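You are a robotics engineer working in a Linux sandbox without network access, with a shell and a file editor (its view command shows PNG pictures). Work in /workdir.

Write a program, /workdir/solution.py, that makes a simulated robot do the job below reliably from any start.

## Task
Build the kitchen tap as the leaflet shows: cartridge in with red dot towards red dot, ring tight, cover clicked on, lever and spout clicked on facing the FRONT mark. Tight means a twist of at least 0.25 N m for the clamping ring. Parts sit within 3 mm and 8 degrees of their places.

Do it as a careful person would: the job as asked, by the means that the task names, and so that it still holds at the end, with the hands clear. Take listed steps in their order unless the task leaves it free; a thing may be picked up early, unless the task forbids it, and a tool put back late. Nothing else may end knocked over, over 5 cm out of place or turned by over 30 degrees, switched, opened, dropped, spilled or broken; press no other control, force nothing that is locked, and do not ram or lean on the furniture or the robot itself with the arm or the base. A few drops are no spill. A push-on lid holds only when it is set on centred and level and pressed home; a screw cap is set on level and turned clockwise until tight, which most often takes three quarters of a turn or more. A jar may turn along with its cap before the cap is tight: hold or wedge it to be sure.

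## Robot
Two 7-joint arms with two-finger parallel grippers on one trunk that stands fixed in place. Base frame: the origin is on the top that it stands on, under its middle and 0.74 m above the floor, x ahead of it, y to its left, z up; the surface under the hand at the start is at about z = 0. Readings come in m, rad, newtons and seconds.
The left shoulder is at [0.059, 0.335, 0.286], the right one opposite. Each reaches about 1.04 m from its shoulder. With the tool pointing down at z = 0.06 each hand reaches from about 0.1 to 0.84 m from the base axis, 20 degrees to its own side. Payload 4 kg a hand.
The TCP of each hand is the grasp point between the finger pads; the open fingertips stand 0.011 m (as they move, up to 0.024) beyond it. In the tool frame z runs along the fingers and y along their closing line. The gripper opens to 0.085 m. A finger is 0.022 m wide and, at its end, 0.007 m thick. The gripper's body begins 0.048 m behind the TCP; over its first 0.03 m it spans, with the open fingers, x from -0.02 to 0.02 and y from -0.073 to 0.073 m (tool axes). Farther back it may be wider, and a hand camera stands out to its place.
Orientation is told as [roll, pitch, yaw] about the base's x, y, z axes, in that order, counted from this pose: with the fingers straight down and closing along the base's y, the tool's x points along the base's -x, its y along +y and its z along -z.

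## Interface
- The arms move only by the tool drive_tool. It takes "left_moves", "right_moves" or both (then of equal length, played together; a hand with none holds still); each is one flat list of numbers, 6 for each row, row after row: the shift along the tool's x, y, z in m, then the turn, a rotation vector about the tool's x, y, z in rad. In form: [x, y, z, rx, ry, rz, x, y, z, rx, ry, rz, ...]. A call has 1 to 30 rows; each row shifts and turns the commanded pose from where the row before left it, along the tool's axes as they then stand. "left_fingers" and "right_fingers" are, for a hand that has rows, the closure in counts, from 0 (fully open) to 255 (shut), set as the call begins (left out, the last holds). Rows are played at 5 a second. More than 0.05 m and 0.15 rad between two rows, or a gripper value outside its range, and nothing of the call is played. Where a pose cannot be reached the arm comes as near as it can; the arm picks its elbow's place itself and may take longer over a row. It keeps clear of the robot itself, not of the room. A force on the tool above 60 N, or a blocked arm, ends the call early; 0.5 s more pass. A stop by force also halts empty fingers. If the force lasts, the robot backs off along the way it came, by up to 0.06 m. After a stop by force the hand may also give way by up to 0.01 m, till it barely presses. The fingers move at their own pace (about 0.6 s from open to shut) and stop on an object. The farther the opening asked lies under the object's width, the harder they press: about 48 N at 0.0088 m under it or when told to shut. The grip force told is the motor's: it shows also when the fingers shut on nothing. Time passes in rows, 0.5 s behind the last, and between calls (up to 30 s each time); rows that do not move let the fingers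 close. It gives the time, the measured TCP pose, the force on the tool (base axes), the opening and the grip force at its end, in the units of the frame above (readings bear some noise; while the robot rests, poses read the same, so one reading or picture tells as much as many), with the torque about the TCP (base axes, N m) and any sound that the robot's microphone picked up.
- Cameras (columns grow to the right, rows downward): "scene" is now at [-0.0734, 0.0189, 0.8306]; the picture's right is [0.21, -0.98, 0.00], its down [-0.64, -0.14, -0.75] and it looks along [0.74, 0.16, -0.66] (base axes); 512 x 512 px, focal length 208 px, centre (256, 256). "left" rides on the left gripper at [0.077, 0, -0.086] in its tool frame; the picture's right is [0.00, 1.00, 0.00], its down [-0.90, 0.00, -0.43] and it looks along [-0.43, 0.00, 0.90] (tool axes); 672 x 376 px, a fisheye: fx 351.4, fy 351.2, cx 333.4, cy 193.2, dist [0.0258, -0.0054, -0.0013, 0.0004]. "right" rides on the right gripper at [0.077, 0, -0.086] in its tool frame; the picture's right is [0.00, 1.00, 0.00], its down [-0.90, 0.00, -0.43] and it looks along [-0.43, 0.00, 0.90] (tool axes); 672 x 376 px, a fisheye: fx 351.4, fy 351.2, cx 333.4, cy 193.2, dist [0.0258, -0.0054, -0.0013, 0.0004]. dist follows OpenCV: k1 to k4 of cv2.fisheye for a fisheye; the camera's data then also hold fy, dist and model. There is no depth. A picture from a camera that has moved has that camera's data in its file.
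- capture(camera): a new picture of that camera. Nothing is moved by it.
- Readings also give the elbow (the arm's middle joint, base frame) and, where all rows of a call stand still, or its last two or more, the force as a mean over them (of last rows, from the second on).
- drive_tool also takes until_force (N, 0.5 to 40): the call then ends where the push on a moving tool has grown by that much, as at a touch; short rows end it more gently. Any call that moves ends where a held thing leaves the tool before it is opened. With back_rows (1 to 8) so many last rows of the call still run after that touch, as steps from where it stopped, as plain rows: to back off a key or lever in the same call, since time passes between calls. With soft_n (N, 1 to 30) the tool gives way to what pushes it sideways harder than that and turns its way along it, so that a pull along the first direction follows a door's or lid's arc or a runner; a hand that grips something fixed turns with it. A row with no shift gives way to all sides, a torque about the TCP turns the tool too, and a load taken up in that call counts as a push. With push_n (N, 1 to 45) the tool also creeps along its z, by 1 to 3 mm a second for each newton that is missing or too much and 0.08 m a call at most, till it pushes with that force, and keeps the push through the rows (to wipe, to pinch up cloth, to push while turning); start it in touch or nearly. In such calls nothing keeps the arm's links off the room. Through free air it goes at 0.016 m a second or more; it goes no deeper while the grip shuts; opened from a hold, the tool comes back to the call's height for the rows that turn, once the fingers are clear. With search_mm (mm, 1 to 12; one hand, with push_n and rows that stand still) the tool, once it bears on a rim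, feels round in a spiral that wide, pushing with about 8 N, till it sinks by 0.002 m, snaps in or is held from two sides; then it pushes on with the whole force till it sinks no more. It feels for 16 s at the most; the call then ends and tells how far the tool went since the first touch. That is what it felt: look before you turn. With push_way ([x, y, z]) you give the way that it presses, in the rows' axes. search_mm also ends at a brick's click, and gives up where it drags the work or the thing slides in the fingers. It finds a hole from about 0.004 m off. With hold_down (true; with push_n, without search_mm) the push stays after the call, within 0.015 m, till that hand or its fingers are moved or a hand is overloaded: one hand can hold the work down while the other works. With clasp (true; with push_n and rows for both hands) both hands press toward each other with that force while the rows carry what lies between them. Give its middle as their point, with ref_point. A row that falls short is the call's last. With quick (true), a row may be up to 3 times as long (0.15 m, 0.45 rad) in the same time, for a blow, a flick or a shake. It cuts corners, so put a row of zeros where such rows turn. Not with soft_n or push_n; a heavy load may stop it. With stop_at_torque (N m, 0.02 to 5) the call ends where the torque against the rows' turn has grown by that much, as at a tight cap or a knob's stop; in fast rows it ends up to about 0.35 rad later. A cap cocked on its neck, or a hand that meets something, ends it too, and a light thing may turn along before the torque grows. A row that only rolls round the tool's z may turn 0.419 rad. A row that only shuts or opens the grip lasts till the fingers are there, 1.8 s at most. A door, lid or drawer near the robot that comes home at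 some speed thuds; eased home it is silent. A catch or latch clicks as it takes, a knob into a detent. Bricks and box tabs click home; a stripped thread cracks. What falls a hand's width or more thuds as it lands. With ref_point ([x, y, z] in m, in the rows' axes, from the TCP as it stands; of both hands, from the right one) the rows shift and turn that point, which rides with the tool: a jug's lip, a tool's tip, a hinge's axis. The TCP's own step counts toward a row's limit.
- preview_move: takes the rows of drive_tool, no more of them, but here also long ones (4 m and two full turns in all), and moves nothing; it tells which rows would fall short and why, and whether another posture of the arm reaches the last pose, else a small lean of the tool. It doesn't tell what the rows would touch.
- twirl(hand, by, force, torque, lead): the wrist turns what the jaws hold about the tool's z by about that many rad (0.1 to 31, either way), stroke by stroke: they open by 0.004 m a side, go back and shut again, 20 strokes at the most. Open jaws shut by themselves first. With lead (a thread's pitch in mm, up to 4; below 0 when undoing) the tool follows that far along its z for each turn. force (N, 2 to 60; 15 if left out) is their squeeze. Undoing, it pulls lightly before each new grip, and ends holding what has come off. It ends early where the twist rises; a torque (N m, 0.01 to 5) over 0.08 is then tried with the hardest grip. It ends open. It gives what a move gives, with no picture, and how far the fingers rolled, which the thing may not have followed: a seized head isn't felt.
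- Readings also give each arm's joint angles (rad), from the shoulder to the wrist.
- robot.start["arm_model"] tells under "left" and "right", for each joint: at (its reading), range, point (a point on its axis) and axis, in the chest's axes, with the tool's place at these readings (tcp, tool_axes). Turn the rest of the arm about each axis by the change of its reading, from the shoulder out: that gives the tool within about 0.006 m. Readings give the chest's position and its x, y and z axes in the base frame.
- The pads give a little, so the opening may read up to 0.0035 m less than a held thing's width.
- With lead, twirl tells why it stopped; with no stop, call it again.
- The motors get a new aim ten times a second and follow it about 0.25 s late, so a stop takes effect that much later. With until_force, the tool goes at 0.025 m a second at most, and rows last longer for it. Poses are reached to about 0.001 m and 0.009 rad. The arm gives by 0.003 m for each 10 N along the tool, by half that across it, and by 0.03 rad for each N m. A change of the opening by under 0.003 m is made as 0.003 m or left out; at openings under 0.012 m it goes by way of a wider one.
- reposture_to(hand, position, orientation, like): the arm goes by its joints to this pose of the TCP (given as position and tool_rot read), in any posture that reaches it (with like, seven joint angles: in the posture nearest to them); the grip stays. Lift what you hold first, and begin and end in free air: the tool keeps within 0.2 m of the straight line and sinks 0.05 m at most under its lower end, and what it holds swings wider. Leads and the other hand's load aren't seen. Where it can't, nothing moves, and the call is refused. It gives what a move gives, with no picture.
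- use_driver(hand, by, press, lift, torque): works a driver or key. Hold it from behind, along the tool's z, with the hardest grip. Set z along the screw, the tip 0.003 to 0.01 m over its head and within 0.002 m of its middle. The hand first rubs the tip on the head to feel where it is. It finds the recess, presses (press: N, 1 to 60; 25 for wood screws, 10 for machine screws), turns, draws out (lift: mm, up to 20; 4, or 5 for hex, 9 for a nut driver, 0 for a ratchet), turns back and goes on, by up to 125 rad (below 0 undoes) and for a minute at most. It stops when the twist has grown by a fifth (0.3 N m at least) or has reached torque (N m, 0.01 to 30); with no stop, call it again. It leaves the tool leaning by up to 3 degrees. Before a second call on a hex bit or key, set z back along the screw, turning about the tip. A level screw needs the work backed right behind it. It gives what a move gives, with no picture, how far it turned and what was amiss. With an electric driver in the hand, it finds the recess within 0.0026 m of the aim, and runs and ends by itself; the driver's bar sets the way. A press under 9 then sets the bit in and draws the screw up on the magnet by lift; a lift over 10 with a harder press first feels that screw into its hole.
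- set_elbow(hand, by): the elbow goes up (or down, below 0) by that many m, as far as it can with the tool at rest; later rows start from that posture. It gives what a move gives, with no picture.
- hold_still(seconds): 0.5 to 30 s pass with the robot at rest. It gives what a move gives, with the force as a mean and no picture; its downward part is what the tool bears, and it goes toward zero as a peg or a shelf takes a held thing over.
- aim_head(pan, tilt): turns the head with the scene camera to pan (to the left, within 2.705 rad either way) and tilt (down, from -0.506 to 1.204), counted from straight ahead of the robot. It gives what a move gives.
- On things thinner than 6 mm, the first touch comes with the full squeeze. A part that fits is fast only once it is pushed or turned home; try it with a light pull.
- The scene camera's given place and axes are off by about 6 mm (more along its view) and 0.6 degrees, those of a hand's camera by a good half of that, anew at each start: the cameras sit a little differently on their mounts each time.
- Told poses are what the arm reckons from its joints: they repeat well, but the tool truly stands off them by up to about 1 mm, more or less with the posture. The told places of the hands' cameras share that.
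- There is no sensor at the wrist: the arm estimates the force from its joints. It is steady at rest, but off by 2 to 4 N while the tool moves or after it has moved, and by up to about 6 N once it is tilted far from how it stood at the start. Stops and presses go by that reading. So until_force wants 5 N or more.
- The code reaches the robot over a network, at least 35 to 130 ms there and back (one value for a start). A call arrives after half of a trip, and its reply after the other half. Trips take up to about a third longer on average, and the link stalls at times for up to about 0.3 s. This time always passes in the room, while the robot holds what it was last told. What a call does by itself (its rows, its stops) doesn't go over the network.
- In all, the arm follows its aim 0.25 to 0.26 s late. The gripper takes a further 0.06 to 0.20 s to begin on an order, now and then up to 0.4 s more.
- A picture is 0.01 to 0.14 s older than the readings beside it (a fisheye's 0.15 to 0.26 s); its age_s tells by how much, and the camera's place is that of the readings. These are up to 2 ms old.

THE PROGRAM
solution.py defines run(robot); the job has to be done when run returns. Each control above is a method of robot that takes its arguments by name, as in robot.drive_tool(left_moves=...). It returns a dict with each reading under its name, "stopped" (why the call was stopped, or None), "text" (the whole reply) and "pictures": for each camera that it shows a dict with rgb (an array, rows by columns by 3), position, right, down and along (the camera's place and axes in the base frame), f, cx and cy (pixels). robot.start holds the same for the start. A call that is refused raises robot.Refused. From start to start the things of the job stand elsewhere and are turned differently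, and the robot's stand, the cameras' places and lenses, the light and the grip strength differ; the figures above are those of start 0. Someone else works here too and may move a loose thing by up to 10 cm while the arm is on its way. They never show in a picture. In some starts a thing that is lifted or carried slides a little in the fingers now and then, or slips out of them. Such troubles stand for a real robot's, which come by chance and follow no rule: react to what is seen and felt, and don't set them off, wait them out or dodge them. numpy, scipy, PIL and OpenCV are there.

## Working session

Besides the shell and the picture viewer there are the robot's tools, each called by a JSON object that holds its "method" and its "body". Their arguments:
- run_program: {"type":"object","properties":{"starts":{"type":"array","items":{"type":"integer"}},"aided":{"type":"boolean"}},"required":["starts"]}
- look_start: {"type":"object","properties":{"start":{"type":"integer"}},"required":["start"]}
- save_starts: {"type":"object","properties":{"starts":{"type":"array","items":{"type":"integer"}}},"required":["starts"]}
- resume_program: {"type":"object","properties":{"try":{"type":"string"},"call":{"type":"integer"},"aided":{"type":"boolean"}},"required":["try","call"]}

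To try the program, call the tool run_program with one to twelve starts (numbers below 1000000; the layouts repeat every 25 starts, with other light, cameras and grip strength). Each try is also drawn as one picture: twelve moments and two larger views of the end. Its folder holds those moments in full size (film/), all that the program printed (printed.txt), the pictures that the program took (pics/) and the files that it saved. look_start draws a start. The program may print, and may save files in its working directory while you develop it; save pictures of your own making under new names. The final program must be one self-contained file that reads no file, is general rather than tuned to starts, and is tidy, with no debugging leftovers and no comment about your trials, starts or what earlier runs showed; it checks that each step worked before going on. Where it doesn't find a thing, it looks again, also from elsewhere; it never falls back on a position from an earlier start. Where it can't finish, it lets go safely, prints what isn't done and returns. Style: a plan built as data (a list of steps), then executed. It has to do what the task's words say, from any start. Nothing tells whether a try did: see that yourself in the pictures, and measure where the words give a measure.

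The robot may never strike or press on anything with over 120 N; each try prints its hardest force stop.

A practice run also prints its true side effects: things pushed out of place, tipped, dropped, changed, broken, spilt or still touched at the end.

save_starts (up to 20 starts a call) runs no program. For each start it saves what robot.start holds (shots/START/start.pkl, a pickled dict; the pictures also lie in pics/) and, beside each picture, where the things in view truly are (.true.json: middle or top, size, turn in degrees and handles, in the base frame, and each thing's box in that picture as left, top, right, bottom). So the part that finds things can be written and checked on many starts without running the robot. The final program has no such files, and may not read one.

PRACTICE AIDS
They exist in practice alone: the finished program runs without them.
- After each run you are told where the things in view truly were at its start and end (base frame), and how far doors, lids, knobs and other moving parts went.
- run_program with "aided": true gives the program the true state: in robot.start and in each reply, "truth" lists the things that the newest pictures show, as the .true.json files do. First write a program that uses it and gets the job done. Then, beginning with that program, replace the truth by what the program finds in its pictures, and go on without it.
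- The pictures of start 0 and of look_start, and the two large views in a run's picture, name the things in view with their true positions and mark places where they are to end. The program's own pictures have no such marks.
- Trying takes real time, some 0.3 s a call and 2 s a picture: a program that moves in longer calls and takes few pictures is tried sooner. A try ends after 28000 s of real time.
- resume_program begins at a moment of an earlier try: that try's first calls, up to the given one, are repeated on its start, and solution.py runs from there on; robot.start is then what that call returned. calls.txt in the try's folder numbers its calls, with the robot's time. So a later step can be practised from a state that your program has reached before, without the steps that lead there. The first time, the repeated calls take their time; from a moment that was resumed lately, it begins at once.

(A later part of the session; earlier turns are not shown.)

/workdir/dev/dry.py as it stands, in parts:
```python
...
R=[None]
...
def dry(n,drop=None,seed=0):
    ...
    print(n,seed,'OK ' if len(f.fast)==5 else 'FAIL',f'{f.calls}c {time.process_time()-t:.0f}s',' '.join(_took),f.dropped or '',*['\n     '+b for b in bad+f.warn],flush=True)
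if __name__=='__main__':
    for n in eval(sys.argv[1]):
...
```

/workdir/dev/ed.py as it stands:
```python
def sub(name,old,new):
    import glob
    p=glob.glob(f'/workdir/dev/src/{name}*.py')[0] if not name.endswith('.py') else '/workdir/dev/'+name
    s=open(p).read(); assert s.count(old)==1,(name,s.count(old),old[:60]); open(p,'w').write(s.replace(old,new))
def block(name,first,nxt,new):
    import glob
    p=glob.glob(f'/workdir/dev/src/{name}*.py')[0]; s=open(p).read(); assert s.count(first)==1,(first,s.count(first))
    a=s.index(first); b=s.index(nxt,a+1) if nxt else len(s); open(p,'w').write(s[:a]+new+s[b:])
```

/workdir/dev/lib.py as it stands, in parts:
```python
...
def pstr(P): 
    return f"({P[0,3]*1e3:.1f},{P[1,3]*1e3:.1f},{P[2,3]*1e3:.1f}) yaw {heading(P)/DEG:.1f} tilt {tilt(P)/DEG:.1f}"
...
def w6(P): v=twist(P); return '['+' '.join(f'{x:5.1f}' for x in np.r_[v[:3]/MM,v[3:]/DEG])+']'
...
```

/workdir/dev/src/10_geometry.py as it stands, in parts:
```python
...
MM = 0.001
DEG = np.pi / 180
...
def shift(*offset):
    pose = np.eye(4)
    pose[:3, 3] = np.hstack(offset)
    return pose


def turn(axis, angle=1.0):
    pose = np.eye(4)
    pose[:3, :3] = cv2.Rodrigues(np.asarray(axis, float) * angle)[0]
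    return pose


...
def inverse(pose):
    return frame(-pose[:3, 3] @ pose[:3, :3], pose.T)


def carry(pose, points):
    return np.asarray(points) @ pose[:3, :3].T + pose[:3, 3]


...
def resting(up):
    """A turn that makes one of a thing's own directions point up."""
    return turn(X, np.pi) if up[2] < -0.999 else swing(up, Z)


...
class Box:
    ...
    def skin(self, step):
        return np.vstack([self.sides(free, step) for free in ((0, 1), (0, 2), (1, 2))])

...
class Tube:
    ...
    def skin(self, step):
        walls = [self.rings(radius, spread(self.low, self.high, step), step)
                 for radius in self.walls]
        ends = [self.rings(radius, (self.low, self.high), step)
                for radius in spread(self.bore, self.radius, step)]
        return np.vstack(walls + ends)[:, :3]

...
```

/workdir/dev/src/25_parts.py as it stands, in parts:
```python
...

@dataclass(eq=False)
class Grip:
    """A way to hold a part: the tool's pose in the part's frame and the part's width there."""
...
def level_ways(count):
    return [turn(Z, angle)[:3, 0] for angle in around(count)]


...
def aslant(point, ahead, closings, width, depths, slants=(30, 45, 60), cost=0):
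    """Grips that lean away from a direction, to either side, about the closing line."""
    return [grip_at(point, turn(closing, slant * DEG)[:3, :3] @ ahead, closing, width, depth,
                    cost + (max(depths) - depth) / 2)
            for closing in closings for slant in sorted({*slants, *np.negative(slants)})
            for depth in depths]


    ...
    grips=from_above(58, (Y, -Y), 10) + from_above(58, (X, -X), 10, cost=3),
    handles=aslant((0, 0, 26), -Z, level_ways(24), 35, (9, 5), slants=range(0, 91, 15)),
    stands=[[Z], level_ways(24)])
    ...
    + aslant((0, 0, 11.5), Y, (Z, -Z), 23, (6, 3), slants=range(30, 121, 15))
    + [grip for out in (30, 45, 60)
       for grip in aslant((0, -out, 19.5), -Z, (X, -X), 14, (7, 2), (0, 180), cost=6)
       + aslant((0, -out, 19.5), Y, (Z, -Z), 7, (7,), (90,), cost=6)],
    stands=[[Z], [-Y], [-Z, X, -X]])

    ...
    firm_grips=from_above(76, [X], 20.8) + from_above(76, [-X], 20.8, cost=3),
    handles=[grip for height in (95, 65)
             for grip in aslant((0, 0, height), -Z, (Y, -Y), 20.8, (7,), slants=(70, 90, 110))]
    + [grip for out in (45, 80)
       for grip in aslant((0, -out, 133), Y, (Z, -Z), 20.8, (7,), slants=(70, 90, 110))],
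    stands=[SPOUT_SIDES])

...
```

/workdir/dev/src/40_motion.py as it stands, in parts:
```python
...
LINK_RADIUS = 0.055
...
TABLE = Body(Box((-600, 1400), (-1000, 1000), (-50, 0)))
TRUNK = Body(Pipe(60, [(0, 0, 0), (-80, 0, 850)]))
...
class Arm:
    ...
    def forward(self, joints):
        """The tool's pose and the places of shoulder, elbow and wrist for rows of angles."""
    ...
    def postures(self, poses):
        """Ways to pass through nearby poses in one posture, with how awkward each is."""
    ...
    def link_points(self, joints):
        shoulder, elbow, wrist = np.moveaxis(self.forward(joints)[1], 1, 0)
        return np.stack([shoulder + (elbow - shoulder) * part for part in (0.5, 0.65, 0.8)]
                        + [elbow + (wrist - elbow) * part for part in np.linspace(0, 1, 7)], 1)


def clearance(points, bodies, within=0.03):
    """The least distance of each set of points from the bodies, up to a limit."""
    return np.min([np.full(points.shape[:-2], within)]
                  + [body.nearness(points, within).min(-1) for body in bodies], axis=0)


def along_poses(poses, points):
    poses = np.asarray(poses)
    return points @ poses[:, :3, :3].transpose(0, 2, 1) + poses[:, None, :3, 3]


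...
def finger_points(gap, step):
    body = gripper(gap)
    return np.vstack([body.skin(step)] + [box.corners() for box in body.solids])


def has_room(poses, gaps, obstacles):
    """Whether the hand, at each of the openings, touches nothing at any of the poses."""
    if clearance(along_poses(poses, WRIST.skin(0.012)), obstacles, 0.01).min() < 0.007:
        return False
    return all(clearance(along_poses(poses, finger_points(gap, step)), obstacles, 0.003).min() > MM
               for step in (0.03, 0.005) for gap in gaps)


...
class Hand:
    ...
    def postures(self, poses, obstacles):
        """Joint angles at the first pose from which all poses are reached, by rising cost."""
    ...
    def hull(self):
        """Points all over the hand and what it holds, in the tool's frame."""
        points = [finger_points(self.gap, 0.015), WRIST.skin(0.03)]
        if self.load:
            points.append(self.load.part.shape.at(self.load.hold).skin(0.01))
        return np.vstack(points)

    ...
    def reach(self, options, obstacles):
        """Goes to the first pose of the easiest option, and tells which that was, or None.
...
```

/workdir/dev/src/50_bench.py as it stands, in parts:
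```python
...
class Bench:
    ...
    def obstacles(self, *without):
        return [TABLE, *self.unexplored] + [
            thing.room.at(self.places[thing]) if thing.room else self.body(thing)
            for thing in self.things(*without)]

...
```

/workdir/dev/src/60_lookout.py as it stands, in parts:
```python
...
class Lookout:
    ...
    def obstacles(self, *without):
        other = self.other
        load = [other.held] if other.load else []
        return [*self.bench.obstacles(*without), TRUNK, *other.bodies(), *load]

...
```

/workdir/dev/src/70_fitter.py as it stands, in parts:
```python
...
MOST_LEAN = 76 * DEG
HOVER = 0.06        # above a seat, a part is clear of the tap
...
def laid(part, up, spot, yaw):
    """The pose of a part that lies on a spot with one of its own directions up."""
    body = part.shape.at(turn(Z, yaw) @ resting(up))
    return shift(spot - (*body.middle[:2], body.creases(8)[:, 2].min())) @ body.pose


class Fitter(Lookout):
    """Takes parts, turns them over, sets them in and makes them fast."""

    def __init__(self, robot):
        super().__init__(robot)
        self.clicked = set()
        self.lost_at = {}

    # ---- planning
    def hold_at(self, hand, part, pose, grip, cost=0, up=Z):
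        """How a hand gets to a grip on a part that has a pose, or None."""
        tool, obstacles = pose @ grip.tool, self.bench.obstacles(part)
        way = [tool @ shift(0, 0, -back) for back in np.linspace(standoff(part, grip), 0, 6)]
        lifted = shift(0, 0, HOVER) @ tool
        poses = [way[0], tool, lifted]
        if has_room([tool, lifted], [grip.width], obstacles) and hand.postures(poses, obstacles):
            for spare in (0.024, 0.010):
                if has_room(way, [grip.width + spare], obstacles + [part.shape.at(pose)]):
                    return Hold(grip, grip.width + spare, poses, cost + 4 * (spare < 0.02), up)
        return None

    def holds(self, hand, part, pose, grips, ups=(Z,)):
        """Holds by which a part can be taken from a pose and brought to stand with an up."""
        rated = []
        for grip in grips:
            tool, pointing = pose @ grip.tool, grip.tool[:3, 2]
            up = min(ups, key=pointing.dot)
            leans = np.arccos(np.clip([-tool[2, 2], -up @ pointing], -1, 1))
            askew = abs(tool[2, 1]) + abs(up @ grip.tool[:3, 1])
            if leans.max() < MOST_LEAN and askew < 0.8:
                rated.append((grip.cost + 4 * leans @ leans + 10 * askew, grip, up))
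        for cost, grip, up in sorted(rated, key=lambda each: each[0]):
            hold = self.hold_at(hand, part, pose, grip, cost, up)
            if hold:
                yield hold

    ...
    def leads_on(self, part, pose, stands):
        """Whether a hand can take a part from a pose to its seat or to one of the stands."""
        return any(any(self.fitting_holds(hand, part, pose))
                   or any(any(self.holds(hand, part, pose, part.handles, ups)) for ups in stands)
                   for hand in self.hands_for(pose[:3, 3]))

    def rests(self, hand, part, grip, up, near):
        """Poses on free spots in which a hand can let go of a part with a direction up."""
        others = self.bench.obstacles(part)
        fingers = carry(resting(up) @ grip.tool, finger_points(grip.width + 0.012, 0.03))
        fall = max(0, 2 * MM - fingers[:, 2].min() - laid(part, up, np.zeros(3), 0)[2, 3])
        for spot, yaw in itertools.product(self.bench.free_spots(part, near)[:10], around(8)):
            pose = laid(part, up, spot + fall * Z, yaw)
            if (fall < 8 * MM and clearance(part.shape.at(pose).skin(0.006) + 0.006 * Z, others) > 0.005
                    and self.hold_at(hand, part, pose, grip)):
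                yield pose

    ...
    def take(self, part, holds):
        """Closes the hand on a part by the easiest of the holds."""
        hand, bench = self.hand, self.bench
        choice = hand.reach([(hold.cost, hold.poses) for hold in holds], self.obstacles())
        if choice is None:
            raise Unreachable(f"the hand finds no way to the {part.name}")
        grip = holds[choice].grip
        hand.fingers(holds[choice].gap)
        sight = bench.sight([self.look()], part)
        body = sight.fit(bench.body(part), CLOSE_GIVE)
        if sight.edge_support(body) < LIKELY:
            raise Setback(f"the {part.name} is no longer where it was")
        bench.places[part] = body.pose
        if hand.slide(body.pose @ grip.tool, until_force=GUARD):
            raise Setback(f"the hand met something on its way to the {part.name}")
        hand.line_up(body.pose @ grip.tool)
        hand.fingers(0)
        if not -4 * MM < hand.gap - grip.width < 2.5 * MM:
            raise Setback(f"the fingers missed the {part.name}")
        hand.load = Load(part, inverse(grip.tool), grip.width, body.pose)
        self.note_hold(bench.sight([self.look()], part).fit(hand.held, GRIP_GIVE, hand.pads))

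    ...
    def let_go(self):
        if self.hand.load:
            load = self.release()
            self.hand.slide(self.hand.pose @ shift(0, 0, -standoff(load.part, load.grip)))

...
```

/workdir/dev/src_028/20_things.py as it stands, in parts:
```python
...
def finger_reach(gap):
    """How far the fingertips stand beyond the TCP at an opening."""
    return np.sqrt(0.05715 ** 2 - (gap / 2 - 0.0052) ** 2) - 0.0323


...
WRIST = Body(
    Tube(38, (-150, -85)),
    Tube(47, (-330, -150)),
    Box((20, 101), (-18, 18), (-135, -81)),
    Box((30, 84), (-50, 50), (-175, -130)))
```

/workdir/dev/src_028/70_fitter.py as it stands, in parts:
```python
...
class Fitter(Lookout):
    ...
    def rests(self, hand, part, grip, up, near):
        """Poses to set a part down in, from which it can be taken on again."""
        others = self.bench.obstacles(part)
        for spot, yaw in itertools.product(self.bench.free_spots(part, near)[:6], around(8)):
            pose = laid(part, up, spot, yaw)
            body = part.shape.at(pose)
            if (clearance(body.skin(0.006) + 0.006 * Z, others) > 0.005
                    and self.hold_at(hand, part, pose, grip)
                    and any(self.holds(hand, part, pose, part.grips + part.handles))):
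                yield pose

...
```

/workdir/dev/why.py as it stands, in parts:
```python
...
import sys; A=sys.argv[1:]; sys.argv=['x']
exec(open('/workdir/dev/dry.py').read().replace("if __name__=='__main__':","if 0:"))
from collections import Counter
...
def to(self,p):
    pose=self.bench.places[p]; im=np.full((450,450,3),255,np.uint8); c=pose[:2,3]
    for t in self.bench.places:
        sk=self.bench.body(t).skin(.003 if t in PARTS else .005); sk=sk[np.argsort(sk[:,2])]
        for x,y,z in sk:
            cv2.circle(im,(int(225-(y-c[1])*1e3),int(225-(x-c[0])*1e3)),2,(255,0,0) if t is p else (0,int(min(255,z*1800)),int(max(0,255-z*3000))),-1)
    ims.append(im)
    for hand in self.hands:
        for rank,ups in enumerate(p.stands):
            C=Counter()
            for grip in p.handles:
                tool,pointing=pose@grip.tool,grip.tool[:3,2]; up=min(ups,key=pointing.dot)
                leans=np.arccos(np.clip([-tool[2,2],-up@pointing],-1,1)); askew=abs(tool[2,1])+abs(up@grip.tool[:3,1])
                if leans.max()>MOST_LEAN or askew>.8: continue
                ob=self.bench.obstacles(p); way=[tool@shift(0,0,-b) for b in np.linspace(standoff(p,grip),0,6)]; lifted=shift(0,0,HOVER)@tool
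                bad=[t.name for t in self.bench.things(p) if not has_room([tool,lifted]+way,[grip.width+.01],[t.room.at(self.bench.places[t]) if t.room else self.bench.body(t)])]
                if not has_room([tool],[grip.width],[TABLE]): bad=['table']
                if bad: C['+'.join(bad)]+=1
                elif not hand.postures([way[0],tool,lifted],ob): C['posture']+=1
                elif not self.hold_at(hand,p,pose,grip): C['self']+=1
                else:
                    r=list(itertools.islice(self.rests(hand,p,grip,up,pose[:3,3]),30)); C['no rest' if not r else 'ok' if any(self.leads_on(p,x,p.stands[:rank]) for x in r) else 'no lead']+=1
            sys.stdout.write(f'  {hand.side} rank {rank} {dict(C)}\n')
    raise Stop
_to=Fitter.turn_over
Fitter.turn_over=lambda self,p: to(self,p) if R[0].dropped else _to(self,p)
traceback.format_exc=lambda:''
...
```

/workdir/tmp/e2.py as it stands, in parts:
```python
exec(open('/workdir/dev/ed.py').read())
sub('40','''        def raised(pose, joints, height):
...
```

View /workdir/tmp/a.png

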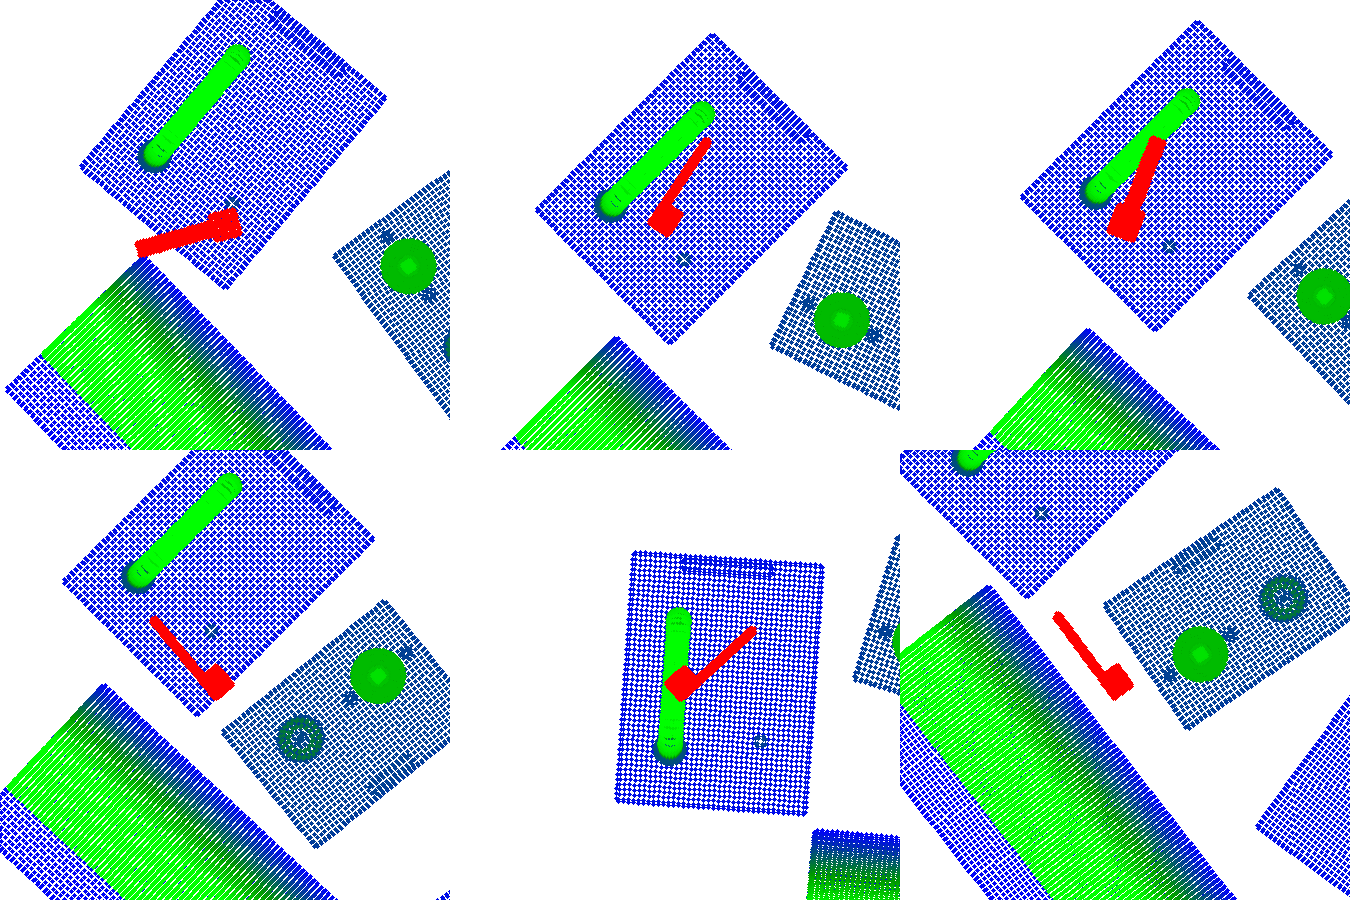

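```bash
cd /workdir/dev; export OMP_NUM_THREADS=1; cat > /workdir/tmp/e3.py <<'EOF'
exec(open('/workdir/dev/ed.py').read())
sub('25','''@dataclass(eq=False)
class Thing:''','''def rolled(grips, angles, wider=0):
    """The grips, leaning sideways as well, to get at a part that lies beside something tall."""
    def roll(grip, angle):
        pads = shift(0, 0, finger_reach(grip.width) - 6 * MM)
        return Grip(grip.tool @ pads @ turn(X, angle * DEG) @ inverse(pads), grip.width + wider * MM, grip.cost)
    return grips + [roll(grip, side * angle) for grip in grips for angle in angles for side in (-1, 1)]


@dataclass(eq=False)
class Thing:''')
sub('25','''    + [grip for out in (30, 45, 60)
       for grip in aslant((0, -out, 19.5), -Z, (X, -X), 14, (7, 2), (0, 180), cost=6)
       + aslant((0, -out, 19.5), Y, (Z, -Z), 7, (7,), (90,), cost=6)],
''','''    + [grip for out in (30, 50, 75)
       for grip in rolled(aslant((0, -out, 19.5), -Z, (X, -X), 14, (6, 2), (0, 30, 180), 6), [25])
       + rolled(aslant((0, -out, 19.5), Y, (Z, -Z), 7, (5, 2), (55, 90, 125), 6), [25], wider=2)],
''')
sub('25','''    handles=[grip for height in (95, 65)
             for grip in aslant((0, 0, height), -Z, (Y, -Y), 20.8, (7,), slants=(70, 90, 110))]
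    + [grip for out in (45, 80)
       for grip in aslant((0, -out, 133), Y, (Z, -Z), 20.8, (7,), slants=(70, 90, 110))],
''','''    handles=[grip for point, along, across in (
        ((0, 0, 95), Z, Y), ((0, 0, 60), Z, Y), ((0, -45, 133), Y, Z), ((0, -90, 133), Y, Z))
        for grip in rolled(aslant(point, along, (across, -across), 20.8, (6, 3), (60, 90, 120)), [15])],
''')
sub('25','''handles=aslant((0, 0, 26), -Z, level_ways(24), 35, (9, 5), slants=range(0, 91, 15)),''','''handles=aslant((0, 0, 26), -Z, level_ways(24), 35, (9, 5), slants=range(0, 136, 15)),''')
sub('70','''class Fitter(Lookout):''','''def least_fall(part, grip, up):
    """How far above a floor a part has to be let go for the hand to stay clear of that floor."""
    tool = laid(part, up, np.zeros(3), 0) @ grip.tool
    return max(0, 2 * MM - carry(tool, finger_points(grip.width + 0.012, 0.03))[:, 2].min(),
               8 * MM - carry(tool, WRIST.skin(0.012))[:, 2].min())


class Fitter(Lookout):''')
sub('70','askew < 0.8','askew < 1')
sub('70','''            hold = self.hold_at(hand, part, pose, grip, cost, up)
''','''            hold = least_fall(part, grip, up) < 8 * MM and self.hold_at(hand, part, pose, grip, cost, up)
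''')
sub('70','''        others = self.bench.obstacles(part)
        fingers = carry(resting(up) @ grip.tool, finger_points(grip.width + 0.012, 0.03))
        fall = max(0, 2 * MM - fingers[:, 2].min() - laid(part, up, np.zeros(3), 0)[2, 3])
''','''        others, fall = self.bench.obstacles(part), least_fall(part, grip, up)
''')
sub('70','''            if (fall < 8 * MM and clearance(''','''            if (clearance(''')
sub('70','''        hand, bench = self.hand, self.bench
        self.let_go()
        hand.fingers(gap)''','''        hand, bench = self.hand, self.bench
        self.let_go()
        hand.fingers(gap)''')
EOF
python /workdir/tmp/e3.py; sed -i 's/askew>.8: continue/askew>1 or least_fall(p,grip,up)>.008: continue/' why.py; (timeout 570 python dry.py "range(0,25,2)" lever 1 > /workdir/tmp/d0.txt 2>&1 & timeout 570 python dry.py "range(1,25,2)" lever 1 > /workdir/tmp/d1.txt 2>&1; wait); cat /workdir/tmp/d0.txt /workdir/tmp/d1.txt | grep -v "slipped" | cut -c1-200
```

```text
0 0 OK  159c 15s lev:l17 lev:l15 lev:l30 lev:r12 lever up[-0. -1. -0.] (496.0,188.2,22.1) yaw -31.6 tilt 90.0 
2 0 OK  193c 17s lev:l2 lev:l0 lev:l30 lev:r30 lev:r12 lever up[-0. -0. -1.] (563.5,221.2,32.1) yaw 0.0 tilt 180.0 
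4 0 FAIL 124c 24s lev:l2 lever up[-1. -0. -0.] (599.8,214.3,22.1) yaw 56.4 tilt 90.0 
     Setback: the lever lies where it can't be taken x9 
     NOT done: lever clicked on, facing FRONT
6 0 OK  132c 11s lev:l2 lev:l12 lev:l12 lever up[0.  0.2 1. ] (528.3,281.8,12.4) yaw -13.8 tilt 12.4 
8 0 FAIL 273c 37s lev:l11 lev:l0 lev:l45 lever up[-0. -0. -1.] (587.3,217.2,32.1) yaw 0.0 tilt 180.0 
     Setback: the fingers missed the lever x9 
     NOT done: lever clicked on, facing FRONT
10 0 FAIL 124c 21s lev:l11 lever up[0.  0.2 1. ] (516.9,249.4,12.4) yaw 68.7 tilt 12.4 
     Setback: the lever lies where it can't be taken x9 
     NOT done: lever clicked on, facing FRONT
12 0 FAIL 356c 40s lev:l2 lev:l0 lev:l15 lev:l15 lev:l15 lev:l15 lev:l15 lev:l15 lev:l0 lev:l15 lev:l15 lev:l15 lever up[-1. -0. -0.] (521.3,191.4,22.1) yaw 129.8 tilt 90.0 
     Setback: there is no place to set the lever down x9 
     NOT done: lever clicked on, facing FRONT
14 0 OK  243c 20s lev:l2 lev:l15 lev:l15 lev:l0 lev:l15 lev:l45 lev:l12 lever up[-0. -0. -1.] (486.7,31.9,59.1) yaw 0.0 tilt 180.0 
     Setback: there is no place to set the lever down x2
16 0 OK  162c 15s lev:l2 lev:l15 lev:l30 lev:r12 lever up[-0. -1. -0.] (459.2,136.8,22.1) yaw 28.8 tilt 90.0 
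18 0 OK  159c 16s lev:l11 lev:l15 lev:l30 lev:r12 lever up[-0. -1. -0.] (564.8,150.4,22.1) yaw -56.3 tilt 90.0 
20 0 OK  168c 17s lev:l2 lev:l35 lev:l30 lev:r12 lever up[1. 0. 0.] (473.4,305.6,22.1) yaw 42.3 tilt 90.0 
22 0 FAIL 357c 38s lev:l2 lev:l0 lev:l15 lev:l15 lev:l15 lev:l15 lev:l15 lev:l15 lev:l0 lev:l15 lev:l15 lev:l15 lever up[-1. -0. -0.] (521.7,213.5,22.1) yaw 68.5 tilt 90.0 
     Setback: there is no place to set the lever down x9 
     NOT done: lever clicked on, facing FRONT
24 0 FAIL 108c 21s lev:l2 lever up[-1. -0. -0.] (403.8,121.4,13.1) yaw 126.4 tilt 90.0 
     Setback: the lever lies where it can't be taken x9 
     NOT done: lever clicked on, facing FRONT
1 0 OK  188c 17s lev:l2 lev:l25 lev:l30 lev:r45 lev:r12 lever up[-1. -0. -0.] (616.5,206.3,22.1) yaw -145.4 tilt 90.0 
3 0 OK  168c 21s lev:l13 lev:r35 lev:r30 lev:l12 lever up[1. 0. 0.] (506.2,126.6,49.1) yaw 50.2 tilt 90.0 
5 0 FAIL 250c 36s lev:l2 lev:l30 lever up[1. 0. 0.] (607.9,233.8,22.1) yaw -64.5 tilt 90.0 
     Setback: the fingers missed the lever x9 
     NOT done: lever clicked on, facing FRONT
7 0 FAIL 225c 27s lev:l11 lever up[0.  0.2 1. ] (544.9,277.7,12.4) yaw 33.7 tilt 12.4 
     Setback: the fingers missed the lever x9 
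     NOT done: lever clicked on, facing FRONT
9 0 FAIL 347c 34s lev:l2 lev:l15 lev:l15 lev:l15 lev:l15 lev:l0 lev:l15 lever up[1. 0. 0.] (601.5,219.8,22.1) yaw 179.2 tilt 90.0 
     Setback: there is no place to set the lever down x3 
     Setback: the fingers missed the lever x6 
     NOT done: lever clicked on, facing FRONT
11 0 OK  164c 16s lev:l2 lev:l30 lev:l30 lev:r12 lever up[-0. -0. -1.] (613.1,242.2,32.1) yaw 0.0 tilt 180.0 
     HIT hand slide spout -4 in turn_over/lift 
     HIT hand slide spout -9 in turn_over/lift
13 0 OK  172c 16s lev:l2 lev:l35 lev:r30 lev:l12 lever up[1. 0. 0.] (557.5,105.8,22.1) yaw 177.6 tilt 90.0 
15 0 OK  397c 41s lev:l2 lev:l25 lev:l15 lev:l15 lev:l15 lev:l15 lev:l15 lev:l15 lev:l15 lev:l0 lev:l30 lev:r45 lev:r12 lever up[-1. -0. -0.] (654.8,216.8,22.1) yaw -117.0 tilt 90.0 
     Setback: there is no place to set the lever down x7 
     HIT hand reposture spout -5 in turn_over/take 
     HIT hand reposture spout -6 in turn_over/take
17 0 OK  163c 15s lev:l11 lev:l15 lev:l30 lev:r12 lever up[-0. -1. -0.] (615.3,116.6,22.1) yaw 36.6 tilt 90.0 
19 0 FAIL 252c 39s lev:l2 lev:l45 lever up[-0. -0. -1.] (504.9,258.8,32.1) yaw 0.0 tilt 180.0 
     Setback: the fingers missed the lever x9 
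     NOT done: lever clicked on, facing FRONT
21 0 OK  166c 13s lev:l2 lev:l15 lev:r45 lev:r12 lever up[-0. -0. -1.] (596.5,189.3,32.1) yaw 0.0 tilt 180.0 
     Setback: the left hand finds no way aside x1
23 0 OK  164c 13s lev:l2 lev:l30 lev:r45 lev:r12 lever up[-0. -0. -1.] (528.1,0.0,59.1) yaw 0.0 tilt 180.0 
```

```bash
cd /workdir/dev; export OMP_NUM_THREADS=1; cat > /workdir/tmp/x.py <<'EOF'
import sys; sys.argv=['x']
src=open('/workdir/dev/dry.py').read().replace("if __name__=='__main__':","if 0:")
exec(src)
W=lambda *a:sys.stdout.write(' '.join(map(str,a))+'\n')
_leg=Hand.leg_is_clear; ON=[0]
def leg(self,first,last,obstacles):
    r=_leg(self,first,last,obstacles)
    if ON[0] and not r:
        joints=np.linspace(first,last,16); poses=self.arm.forward(joints)[0]
        W(np.round(clearance(along_poses(poses,self.hull()),obstacles,.03)*1e3).astype(int),np.round(clearance(self.arm.link_points(joints), obstacles, LINK_RADIUS + 0.02)*1e3).min(),f'{pstr(poses[0])} -> {pstr(poses[-1])}',np.round(last-first,1))
    return r
Hand.leg_is_clear=leg
_sd=Fitter.set_down
class Stop(Exception): pass
def sd(self,poses):
    poses=list(poses)
    try: return _sd(self,poses)
    except Unreachable:
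        ON[0]=1; W('rests',len(poses))
        try: _sd(self,poses[:1])
        except Unreachable: pass
        ON[0]=0; raise Stop
Fitter.set_down=sd
traceback.format_exc=lambda:''
dry(12,lever,0)
_t=Fitter.take
def tk(self,part,holds):
    try: _t(self,part,holds)
    except Setback as e:
        g=holds[0].grip; W(e,self.hand.gap,g.width,w6(g.tool),g.tool[:3,:3].round(2).tolist()); raise Stop
Fitter.take=tk
for n in (5,7,8,19): dry(n,lever,0)
EOF
python /workdir/tmp/x.py | cut -c1-260
```

```text
rests 3
12 0 FAIL 110c 12s lev:l2 lev:l0 lev:l15 lever up[-1. -0. -0.] (521.3,191.4,22.1) yaw 129.8 tilt 90.0 
     Setback: the lever slipped out of the fingers x1 
      x1
the fingers missed the lever 0.018987542352837616 0.014 [  8.0 -38.5  34.3 -124.7 110.7  57.6] [[0.0, -0.91, -0.42], [-0.87, -0.21, 0.45], [-0.5, 0.37, -0.78]]
5 0 FAIL 109c 13s lev:l2 lev:l30 lever up[1. 0. 0.] (607.9,233.8,22.1) yaw -64.5 tilt 90.0 
     Setback: the lever slipped out of the fingers x1 
      x1
the fingers missed the lever 0.017759728159401522 0.014 [ -8.0 -40.5  37.7 -124.7 -110.7 -57.6] [[0.0, 0.91, 0.42], [0.87, -0.21, 0.45], [0.5, 0.37, -0.78]]
7 0 FAIL 83c 9s lev:l11 lever up[0.  0.2 1. ] (544.9,277.7,12.4) yaw 33.7 tilt 12.4 
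     Setback: the lever slipped out of the fingers x1 
      x1
the fingers missed the lever 0.018987542352837505 0.014 [  8.0 -38.5  34.3 -94.2 -106.0  -4.6] [[0.0, 0.91, -0.42], [0.87, 0.21, 0.45], [0.5, -0.37, -0.78]]
8 0 FAIL 132c 17s lev:l11 lev:l0 lev:l45 lever up[-0. -0. -1.] (587.3,217.2,32.1) yaw 0.0 tilt 180.0 
     Setback: the lever slipped out of the fingers x1 
      x1
the fingers missed the lever 0.018987542352837616 0.014 [  8.0 -38.5  34.3 -94.2 -106.0  -4.6] [[0.0, 0.91, -0.42], [0.87, 0.21, 0.45], [0.5, -0.37, -0.78]]
19 0 FAIL 116c 16s lev:l2 lev:l45 lever up[-0. -0. -1.] (504.9,258.8,32.1) yaw 0.0 tilt 180.0 
     Setback: the lever slipped out of the fingers x1 
      x1
```

```bash
cd /workdir/dev; export OMP_NUM_THREADS=1; cat > /workdir/tmp/x.py <<'EOF'
import sys; sys.argv=['x']
src=open('/workdir/dev/dry.py').read().replace("if __name__=='__main__':","if 0:")
exec(src)
W=lambda *a:sys.stdout.write(' '.join(map(str,a))+'\n')
_sd=Fitter.set_down
class Stop(Exception): pass
def sd(self,poses):
    poses=list(poses)
    try: return _sd(self,poses)
    except Unreachable:
        load=self.hand.load
        for pose in poses:
            path = [shift(0, 0, height) @ pose @ load.grip.tool for height in (HOVER, 0)]
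            W(self.hand.side,pstr(path[1]),path[1][:3,2].round(2),len(self.hand.postures(path,self.bench.obstacles(load.part))),len(self.hand.postures(path,self.bench.obstacles(load.part)+[TRUNK])),len(self.hand.postures(path,self.obstacles(load.part))))
        raise Stop
Fitter.set_down=sd
traceback.format_exc=lambda:''
for n in (12,14,9,15): dry(n,lever,0)
EOF
python /workdir/tmp/x.py | cut -c1-260
```

```text
left (298.1,-117.5,29.5) yaw -180.0 tilt 105.0 [ 0.97  0.   -0.26] 23 0 0
left (331.6,-167.2,29.5) yaw -180.0 tilt 105.0 [ 0.97  0.   -0.26] 27 0 0
left (214.8,-101.3,29.5) yaw -180.0 tilt 105.0 [ 0.97  0.   -0.26] 24 0 0
12 0 FAIL 110c 12s lev:l2 lev:l0 lev:l15 lever up[-1. -0. -0.] (521.3,191.4,22.1) yaw 129.8 tilt 90.0 
     Setback: the lever slipped out of the fingers x1 
      x1
left (321.9,-128.5,29.5) yaw 180.0 tilt 105.0 [ 0.97 -0.   -0.26] 23 0 0
left (366.5,-168.6,29.5) yaw 180.0 tilt 105.0 [ 0.97 -0.   -0.26] 24 0 0
left (220.8,-91.3,29.5) yaw 180.0 tilt 105.0 [ 0.97 -0.   -0.26] 24 0 0
left (195.5,-149.3,29.5) yaw 180.0 tilt 105.0 [ 0.97 -0.   -0.26] 27 14 14
14 0 FAIL 82c 8s lev:l2 lev:l15 lever up[-0. -0. -1.] (486.7,31.9,59.1) yaw 0.0 tilt 180.0 
     Setback: the lever slipped out of the fingers x1 
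      x1
left (365.0,-171.3,29.5) yaw 180.0 tilt 105.0 [ 0.97 -0.   -0.26] 25 0 0
left (317.7,-134.3,29.5) yaw 180.0 tilt 105.0 [ 0.97 -0.   -0.26] 23 0 0
left (270.4,-97.4,29.5) yaw 180.0 tilt 105.0 [ 0.97 -0.   -0.26] 23 0 0
left (223.1,-60.4,29.5) yaw 180.0 tilt 105.0 [ 0.97 -0.   -0.26] 22 0 0
9 0 FAIL 109c 13s lev:l2 lev:l15 lev:l15 lever up[1. 0. 0.] (601.5,219.8,22.1) yaw 179.2 tilt 90.0 
     Setback: the lever slipped out of the fingers x1 
      x1
left (405.0,-159.0,29.5) yaw -180.0 tilt 105.0 [ 0.97  0.   -0.26] 21 0 0
left (357.7,-122.1,29.5) yaw -180.0 tilt 105.0 [ 0.97  0.   -0.26] 20 0 0
left (310.4,-85.1,29.5) yaw -180.0 tilt 105.0 [ 0.97  0.   -0.26] 21 0 0
left (263.1,-48.2,29.5) yaw -180.0 tilt 105.0 [ 0.97  0.   -0.26] 21 0 0
15 0 FAIL 105c 12s lev:l2 lev:l25 lev:l15 lever up[-1. -0. -0.] (654.8,216.8,22.1) yaw -117.0 tilt 90.0 
     Setback: the lever slipped out of the fingers x1 
      x1 
     HIT hand reposture spout -5 in turn_over/take
```

```bash
cd /workdir/dev; export OMP_NUM_THREADS=1; cat > /workdir/tmp/e4.py <<'EOF'
exec(open('/workdir/dev/ed.py').read())
sub('50','return [TABLE, *self.unexplored] + [','return [TABLE, TRUNK, *self.unexplored] + [')
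sub('60','[*self.bench.obstacles(*without), TRUNK, *other','[*self.bench.obstacles(*without), *other')
sub('25','for out in (30, 50, 75)','for out in (41, 58, 76)')
sub('70','''            askew = abs(tool[2, 1]) + abs(up @ grip.tool[:3, 1])
            if leans.max() < MOST_LEAN and askew < 1:
                rated.append((grip.cost + 4 * leans @ leans + 10 * askew, grip, up))
''','''            askew = np.abs([tool[2, 1], up @ grip.tool[:3, 1]])
            is_turned = up @ pose[2, :3] < 0.9
            if leans.max() < MOST_LEAN and askew[0] < 0.65 and askew[1] < (0.15 if is_turned else 0.5):
                rated.append((grip.cost + 4 * leans @ leans + 10 * askew.sum(), grip, up))
''')
sub('70','''        lifted = shift(0, 0, HOVER) @ tool
        poses = [way[0], tool, lifted]
        if has_room([tool, lifted], [grip.width], obstacles) and hand.postures(poses, obstacles):
''','''        lifted = [shift(0, 0, height) @ tool for height in np.linspace(0, HOVER, 5)]
        poses = [way[0], tool, lifted[-1]]
        if has_room(lifted, [grip.width], obstacles) and hand.postures(poses, obstacles):
''')
sub('70','''        hand, bench = self.hand, self.bench
        choice = hand.reach([(hold.cost''','''        hand, bench = self.hand, self.bench
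        hand.fingers(min(hold.gap for hold in holds))
        choice = hand.reach([(hold.cost''')
sub('70','''        hand.fingers(holds[choice].gap)
''','''        if holds[choice].gap > hand.gap + 5 * MM:
            hand.fingers(holds[choice].gap)
''')
EOF
python /workdir/tmp/e4.py; (timeout 570 python dry.py "range(0,25,2)" lever 1 > /workdir/tmp/d0.txt 2>&1 & timeout 570 python dry.py "range(1,25,2)" lever 1 > /workdir/tmp/d1.txt 2>&1; wait); cat /workdir/tmp/d0.txt /workdir/tmp/d1.txt | grep -v "slipped" | cut -c1-200
```

```text
0 0 OK  161c 16s lev:l17 lev:l15 lev:l30 lev:r12 lever up[-0. -1. -0.] (496.0,188.2,22.1) yaw -31.6 tilt 90.0 
2 0 OK  196c 18s lev:l2 lev:l0 lev:l30 lev:r30 lev:r12 lever up[-0. -0. -1.] (563.5,221.2,32.1) yaw 0.0 tilt 180.0 
4 0 FAIL 124c 29s lev:l2 lever up[-1. -0. -0.] (599.8,214.3,22.1) yaw 56.4 tilt 90.0 
     Setback: the lever lies where it can't be taken x9 
     NOT done: lever clicked on, facing FRONT
6 0 OK  132c 11s lev:l2 lev:l12 lev:l12 lever up[0.  0.2 1. ] (528.3,281.8,12.4) yaw -13.8 tilt 12.4 
8 0 OK  193c 22s lev:l11 lev:l0 lev:l45 lev:l30 lev:r12 lever up[-0. -0. -1.] (587.3,217.2,32.1) yaw 0.0 tilt 180.0 
10 0 FAIL 124c 28s lev:l11 lever up[0.  0.2 1. ] (516.9,249.4,12.4) yaw 68.7 tilt 12.4 
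     Setback: the lever lies where it can't be taken x9 
     NOT done: lever clicked on, facing FRONT
12 0 FAIL 1197c 260s lev:l2 lev:l0 lev:l0 lev:l0 lev:l0 lev:l0 lev:l0 lev:l0 lev:l0 lev:l0 lev:l0 lev:l0 lev:l0 lev:l0 lev:l0 lev:l0 lev:l0 lev:l0 lev:l0 lev:l0 lev:l0 lev:l0 lev:l0 lev:l0 lev:l0 lev:
     Setback: the lever will not stand upright x9 
     NOT done: lever clicked on, facing FRONT
14 0 OK  241c 22s lev:l2 lev:l15 lev:l15 lev:l0 lev:l15 lev:l45 lev:l12 lever up[-0. -0. -1.] (486.7,31.9,59.1) yaw 0.0 tilt 180.0 
     Setback: there is no place to set the lever down x2
16 0 OK  164c 16s lev:l2 lev:l15 lev:l30 lev:r12 lever up[-0. -1. -0.] (459.2,136.8,22.1) yaw 28.8 tilt 90.0 
18 0 OK  165c 21s lev:l11 lev:l15 lev:l30 lev:r12 lever up[-0. -1. -0.] (564.8,150.4,22.1) yaw -56.3 tilt 90.0 
20 0 OK  167c 18s lev:l2 lev:l35 lev:l30 lev:r12 lever up[1. 0. 0.] (473.4,305.6,22.1) yaw 42.3 tilt 90.0 
22 0 OK  191c 23s lev:l2 lev:l0 lev:r15 lev:r45 lev:l12 lever up[-1. -0. -0.] (521.7,213.5,22.1) yaw 68.5 tilt 90.0 
24 0 FAIL 108c 28s lev:l2 lever up[-1. -0. -0.] (403.8,121.4,13.1) yaw 126.4 tilt 90.0 
     Setback: the lever lies where it can't be taken x9 
     NOT done: lever clicked on, facing FRONT
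1 0 OK  187c 19s lev:l2 lev:l25 lev:l30 lev:r45 lev:r12 lever up[-1. -0. -0.] (616.5,206.3,22.1) yaw -145.4 tilt 90.0 
3 0 OK  168c 22s lev:l13 lev:r35 lev:r30 lev:l12 lever up[1. 0. 0.] (506.2,126.6,49.1) yaw 50.2 tilt 90.0 
5 0 OK  219c 41s lev:l2 lev:l30 lev:l30 lev:l35 lev:r30 lev:l12 lever up[1. 0. 0.] (607.9,233.8,22.1) yaw -64.5 tilt 90.0 
     Setback: there is no place to set the lever down x2
7 0 OK  142c 12s lev:l11 lev:l28 lev:l12 lever up[0.  0.2 1. ] (544.9,277.7,12.4) yaw 33.7 tilt 12.4 
9 0 OK  211c 37s lev:l2 lev:l15 lev:l0 lev:r30 lev:r45 lev:l12 lever up[1. 0. 0.] (601.5,219.8,22.1) yaw 179.2 tilt 90.0 
11 0 OK  170c 21s lev:l2 lev:r60 lev:l60 lev:l12 lever up[-0. -0. -1.] (613.1,242.2,32.1) yaw 0.0 tilt 180.0 
13 0 OK  193c 18s lev:l2 lev:l0 lev:l30 lev:r45 lev:r12 lever up[1. 0. 0.] (557.5,105.8,22.1) yaw 177.6 tilt 90.0 
15 0 OK  188c 23s lev:l2 lev:l25 lev:l35 lev:r30 lev:r12 lever up[-1. -0. -0.] (654.8,216.8,22.1) yaw -117.0 tilt 90.0 
17 0 OK  161c 15s lev:l11 lev:l15 lev:l30 lev:r12 lever up[-0. -1. -0.] (615.3,116.6,22.1) yaw 36.6 tilt 90.0 
19 0 OK  172c 20s lev:l2 lev:l45 lev:l60 lev:l12 lever up[-0. -0. -1.] (504.9,258.8,32.1) yaw 0.0 tilt 180.0 
21 0 OK  191c 20s lev:l2 lev:l0 lev:l30 lev:r30 lev:r12 lever up[-0. -0. -1.] (596.5,189.3,32.1) yaw 0.0 tilt 180.0 
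23 0 OK  165c 15s lev:l2 lev:l30 lev:r45 lev:r12 lever up[-0. -0. -1.] (528.1,0.0,59.1) yaw 0.0 tilt 180.0 
```

```bash
cd /workdir/dev; export OMP_NUM_THREADS=1; python - <<'EOF'
exec(open('/workdir/dev/ed.py').read())
sub('why.py','''Fitter.turn_over=lambda self,p: to(self,p) if R[0].dropped else _to(self,p)''','''def tt(self,p):
    if R[0].dropped:
        R[0].k=getattr(R[0],'k',0)+1
        if R[0].k>int(A[2] if len(A)>2 else 0): to(self,p)
    _to(self,p)
Fitter.turn_over=tt''')
sub('why.py','''leans=np.arccos(np.clip([-tool[2,2],-up@pointing],-1,1)); askew=abs(tool[2,1])+abs(up@grip.tool[:3,1])''','''leans=np.arccos(np.clip([-tool[2,2],-up@pointing],-1,1)); askew=2*(abs(tool[2,1])>.65 or abs(up@grip.tool[:3,1])>(.15 if up@pose[2,:3]<.9 else .5))''')
sub('why.py',"C['no rest' if not r else 'ok' if any(self.leads_on(p,x,p.stands[:rank]) for x in r) else 'no lead']+=1","C[('no rest' if not r else 'ok' if any(self.leads_on(p,x,p.stands[:rank]) for x in r) else 'no lead')+str(np.round(leans/DEG))]+=1")
EOF
python why.py lever "[(12,0)]" 1 | cut -c1-300 &
cat > /workdir/tmp/x.py <<'EOF'
import sys; sys.argv=['x']
src=open('/workdir/dev/dry.py').read().replace("if __name__=='__main__':","if 0:")
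exec(src)
W=lambda *a:sys.stdout.write(' '.join(map(str,a))+'\n')
_leg=Hand.leg_is_clear; ON=[0]
def leg(self,first,last,obstacles):
    r=_leg(self,first,last,obstacles)
    if ON[0] and not r and ON[0]<14:
        ON[0]+=1
        joints=np.linspace(first,last,16); poses=self.arm.forward(joints)[0]
        W(np.round(clearance(along_poses(poses,self.hull()),obstacles,.03)*1e3).astype(int),np.round(clearance(self.arm.link_points(joints), obstacles, LINK_RADIUS + 0.02)*1e3).min(),f'{pstr(poses[0])} -> {pstr(poses[-1])}',np.round(last-first,1))
    return r
Hand.leg_is_clear=leg
_sd=Fitter.set_down
class Stop(Exception): pass
def sd(self,poses):
    poses=list(poses)
    try: return _sd(self,poses)
    except Unreachable:
        load=self.hand.load
        for pose in poses:
            path = [shift(0, 0, height) @ pose @ load.grip.tool for height in (HOVER, 0)]
            W(self.hand.side,pstr(path[1]),path[1][:3,2].round(2),len(self.hand.postures(path,self.bench.obstacles(load.part))),len(self.hand.postures(path,self.obstacles(load.part))))
        ON[0]=1
        try: _sd(self,poses[:1])
        except Unreachable: pass
        ON[0]=0; raise Stop
Fitter.set_down=sd
traceback.format_exc=lambda:''
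for n in (14,5): dry(n,lever,0)
EOF
python /workdir/tmp/x.py | cut -c1-260 > /workdir/tmp/d0.txt; wait; cat /workdir/tmp/d0.txt
```

```text
  left rank 0 {}
  left rank 1 {'posture': 19, 'spout parts board': 1, 'table': 2, 'no rest[15. 75.]': 2}
  left rank 2 {'ok[30. 30.]': 4, 'ok[15. 15.]': 8, 'ok[0. 0.]': 16, 'posture': 21, 'spout parts board': 35, 'ok[35. 35.]': 12, 'spout parts board+spout': 22, 'ok[25. 25.]': 6, 'spout': 6, 'spout parts board+cover': 4}
  right rank 0 {}
  right rank 1 {'posture': 21, 'spout parts board': 1, 'table': 2}
  right rank 2 {'posture': 53, 'ok[15. 15.]': 4, 'ok[0. 0.]': 4, 'spout parts board': 35, 'spout parts board+spout': 22, 'ok[25. 25.]': 6, 'spout': 6, 'spout parts board+cover': 4}
12 0 FAIL 100c 151s lev:l2 lev:l0 lever up[-1. -0. -0.] (521.3,191.4,22.1) yaw 129.8 tilt 90.0 
     Setback: the lever slipped out of the fingers x1 
      x1
left (195.5,-149.3,29.5) yaw 180.0 tilt 105.0 [ 0.97 -0.   -0.26] 14 14
[ 30  23  -1 -13 -17 -17 -17 -20 -21 -18 -11  -4   5  22  30  30] -20.0 (489.6,35.6,125.3) yaw -128.1 tilt 165.0 -> (195.5,-149.3,89.5) yaw -180.0 tilt 105.0 [ 1.9  0.6  0.7  0.1  0.9 -0.  -1.2]
[30 30 20  8 -3 -4 -4  2 10 24 30 30 30 30 30 30] -39.0 (489.6,35.6,170.0) yaw -128.2 tilt 165.0 -> (195.5,-149.3,170.0) yaw -180.0 tilt 105.0 [ 1.9  0.5  0.8  0.2  0.9 -0.1 -1. ]
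[30 30 30 30 30 30 30 30 30 30 30 30 30 30 30 30] -41.0 (489.6,35.6,230.0) yaw -128.2 tilt 165.0 -> (195.5,-149.3,230.0) yaw -180.0 tilt 105.0 [ 1.9  0.4  0.9  0.3  0.9 -0.2 -0.9]
[30 30 30 30 30 30 30 30 30 30 30 30 30 30 30 30] -39.0 (489.6,35.6,300.0) yaw -128.2 tilt 165.0 -> (195.5,-149.3,300.0) yaw -180.0 tilt 105.0 [ 1.9  0.3  0.7  0.5  1.1 -0.2 -0.8]
[30 30 30 30 30 30 30 30 30 30 30 30 30 30 30 30] -59.0 (489.6,35.6,380.0) yaw -128.2 tilt 165.0 -> (195.5,-149.3,380.0) yaw -180.0 tilt 105.0 [ 1.9  0.2  0.8  0.6  1.1 -0.4 -0.6]
[ 30  23   1 -17 -17 -19 -25 -25 -25 -24 -24 -12  -4  15  30  30] -28.0 (489.6,35.6,125.3) yaw -128.1 tilt 165.0 -> (195.5,-149.3,89.5) yaw -180.0 tilt 105.0 [ 2.   0.6  0.9  0.1  0.7 -0.1 -1. ]
[ 30  30  30  30  30  30  30  30  12 -54 -51  -6  30  26  30  30] -24.0 (489.6,35.6,125.3) yaw -128.1 tilt 165.0 -> (195.5,-149.3,89.5) yaw -180.0 tilt 105.0 [-1.2 -2.1 -2.1  0.1  0.6 -0.2 -0.9]
[ 30  21  -8 -17 -25 -25 -25 -25 -25 -25 -25 -25 -15   2  30  30] -33.0 (489.6,35.6,125.3) yaw -128.1 tilt 165.0 -> (195.5,-149.3,89.5) yaw -180.0 tilt 105.0 [ 2.1  0.8  1.2  0.1  0.3 -0.2 -0.7]
[ 30  20 -14 -17 -25 -25 -25 -25 -25 -25 -25 -25 -23  -3  28  30] -44.0 (489.6,35.6,125.3) yaw -128.1 tilt 165.0 -> (195.5,-149.3,89.5) yaw -180.0 tilt 105.0 [ 2.1  0.9  1.3  0.2  0.1 -0.1 -0.5]
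[ 30  30  30  30  30  30  30  30  14 -50 -49  -1  27 -21  -6  30] -27.0 (489.6,35.6,125.3) yaw -128.1 tilt 165.0 -> (195.5,-149.3,89.5) yaw 180.0 tilt 105.0 [-1.2 -2.1 -2.3  0.1 -2.4 -2.   2.1]
[ 30  30  21   4  -4  -4 -10  -6   1  16  30  30  30  30  30  30] -38.0 (489.6,35.6,170.0) yaw -128.2 tilt 165.0 -> (195.5,-149.3,170.0) yaw -180.0 tilt 105.0 [ 2.   0.5  1.   0.2  0.8 -0.2 -0.9]
[ 30  30  30  30  30  30  30  30  30 -30 -57 -37   4  30  30  30] -38.0 (489.6,35.6,170.0) yaw -128.2 tilt 165.0 -> (195.5,-149.3,170.0) yaw -180.0 tilt 105.0 [-1.1 -2.  -2.   0.2  0.6 -0.2 -0.7]
[ 30  30  20  -3 -13 -17 -17 -17 -16  -4  11  21  30  30  30  30] -22.0 (489.6,35.6,170.0) yaw -128.2 tilt 165.0 -> (195.5,-149.3,170.0) yaw -180.0 tilt 105.0 [ 2.1  0.7  1.3  0.3  0.4 -0.3 -0.5]
14 0 FAIL 81c 8s lev:l2 lev:l15 lever up[-0. -0. -1.] (486.7,31.9,59.1) yaw 0.0 tilt 180.0 
     Setback: the lever slipped out of the fingers x1 
      x1
left (688.3,128.9,32.3) yaw 180.0 tilt 120.0 [ 0.87 -0.   -0.5 ] 13 13
[ 24   5  15  -4 -17 -17 -14 -13 -13  -7  -2   3  18  30  30  30] 75.0 (594.6,240.1,98.1) yaw 25.5 tilt 150.0 -> (688.3,128.9,92.3) yaw 180.0 tilt 120.0 [ 0.2  0.2  0.1  0.1 -2.1 -1.8 -0.7]
[24 24 23 23 23 22 22 22 22 23 24 25 26 28 29 30] 75.0 (594.6,240.1,98.1) yaw 25.5 tilt 150.0 -> (594.6,240.1,170.0) yaw 25.5 tilt 150.0 [-0.1 -0.1 -0.1 -0.1 -0.2  0.1  0.3]
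[24 22 20 19 18 18 19 20 22 26 30 30 30 30 30 30] 75.0 (594.6,240.1,98.1) yaw 25.5 tilt 150.0 -> (594.6,240.1,230.0) yaw 25.5 tilt 150.0 [-0.1 -0.2 -0.2 -0.2 -0.4  0.2  0.4]
[24 19 15 12 12 12 18 27 30 30 30 30 30 30 30 30] 75.0 (594.6,240.1,98.1) yaw 25.5 tilt 150.0 -> (594.6,240.1,300.0) yaw 25.5 tilt 150.0 [-0.2 -0.3 -0.2 -0.3 -0.5  0.3  0.6]
[ 24   7  14  -2 -16 -13 -12 -10  -3   1   9  17  29  30  30  30] 75.0 (594.6,240.1,98.1) yaw 25.5 tilt 150.0 -> (688.3,128.9,92.3) yaw 180.0 tilt 120.0 [ 0.1  0.3 -0.1  0.1 -2.1 -1.9 -0.5]
[ 24   7  12   0 -11 -17 -17 -17 -17 -17 -13  -8   0  21  30  30] 75.0 (594.6,240.1,98.1) yaw 25.5 tilt 150.0 -> (688.3,128.9,92.3) yaw 180.0 tilt 120.0 [ 0.5  0.2  0.5  0.1 -2.  -1.6 -1. ]
[24 21 17 15 15 18 15 13 14 17 22 22 25 30 30 30] 75.0 (594.6,240.1,98.1) yaw 25.5 tilt 150.0 -> (688.3,128.9,92.3) yaw 180.0 tilt 120.0 [ 0.1  0.3 -0.1  0.1  1.1  0.4 -3.7]
[24 20 15 13 13 13  9  7  8 11 17 18 20 28 30 30] 75.0 (594.6,240.1,98.1) yaw 25.5 tilt 150.0 -> (688.3,128.9,92.3) yaw 180.0 tilt 120.0 [ 0.2  0.2  0.1  0.1  1.1  0.3 -3.8]
5 0 FAIL 84c 12s lev:l2 lev:l30 lever up[1. 0. 0.] (607.9,233.8,22.1) yaw -64.5 tilt 90.0 
     Setback: the lever slipped out of the fingers x1 
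      x1
```

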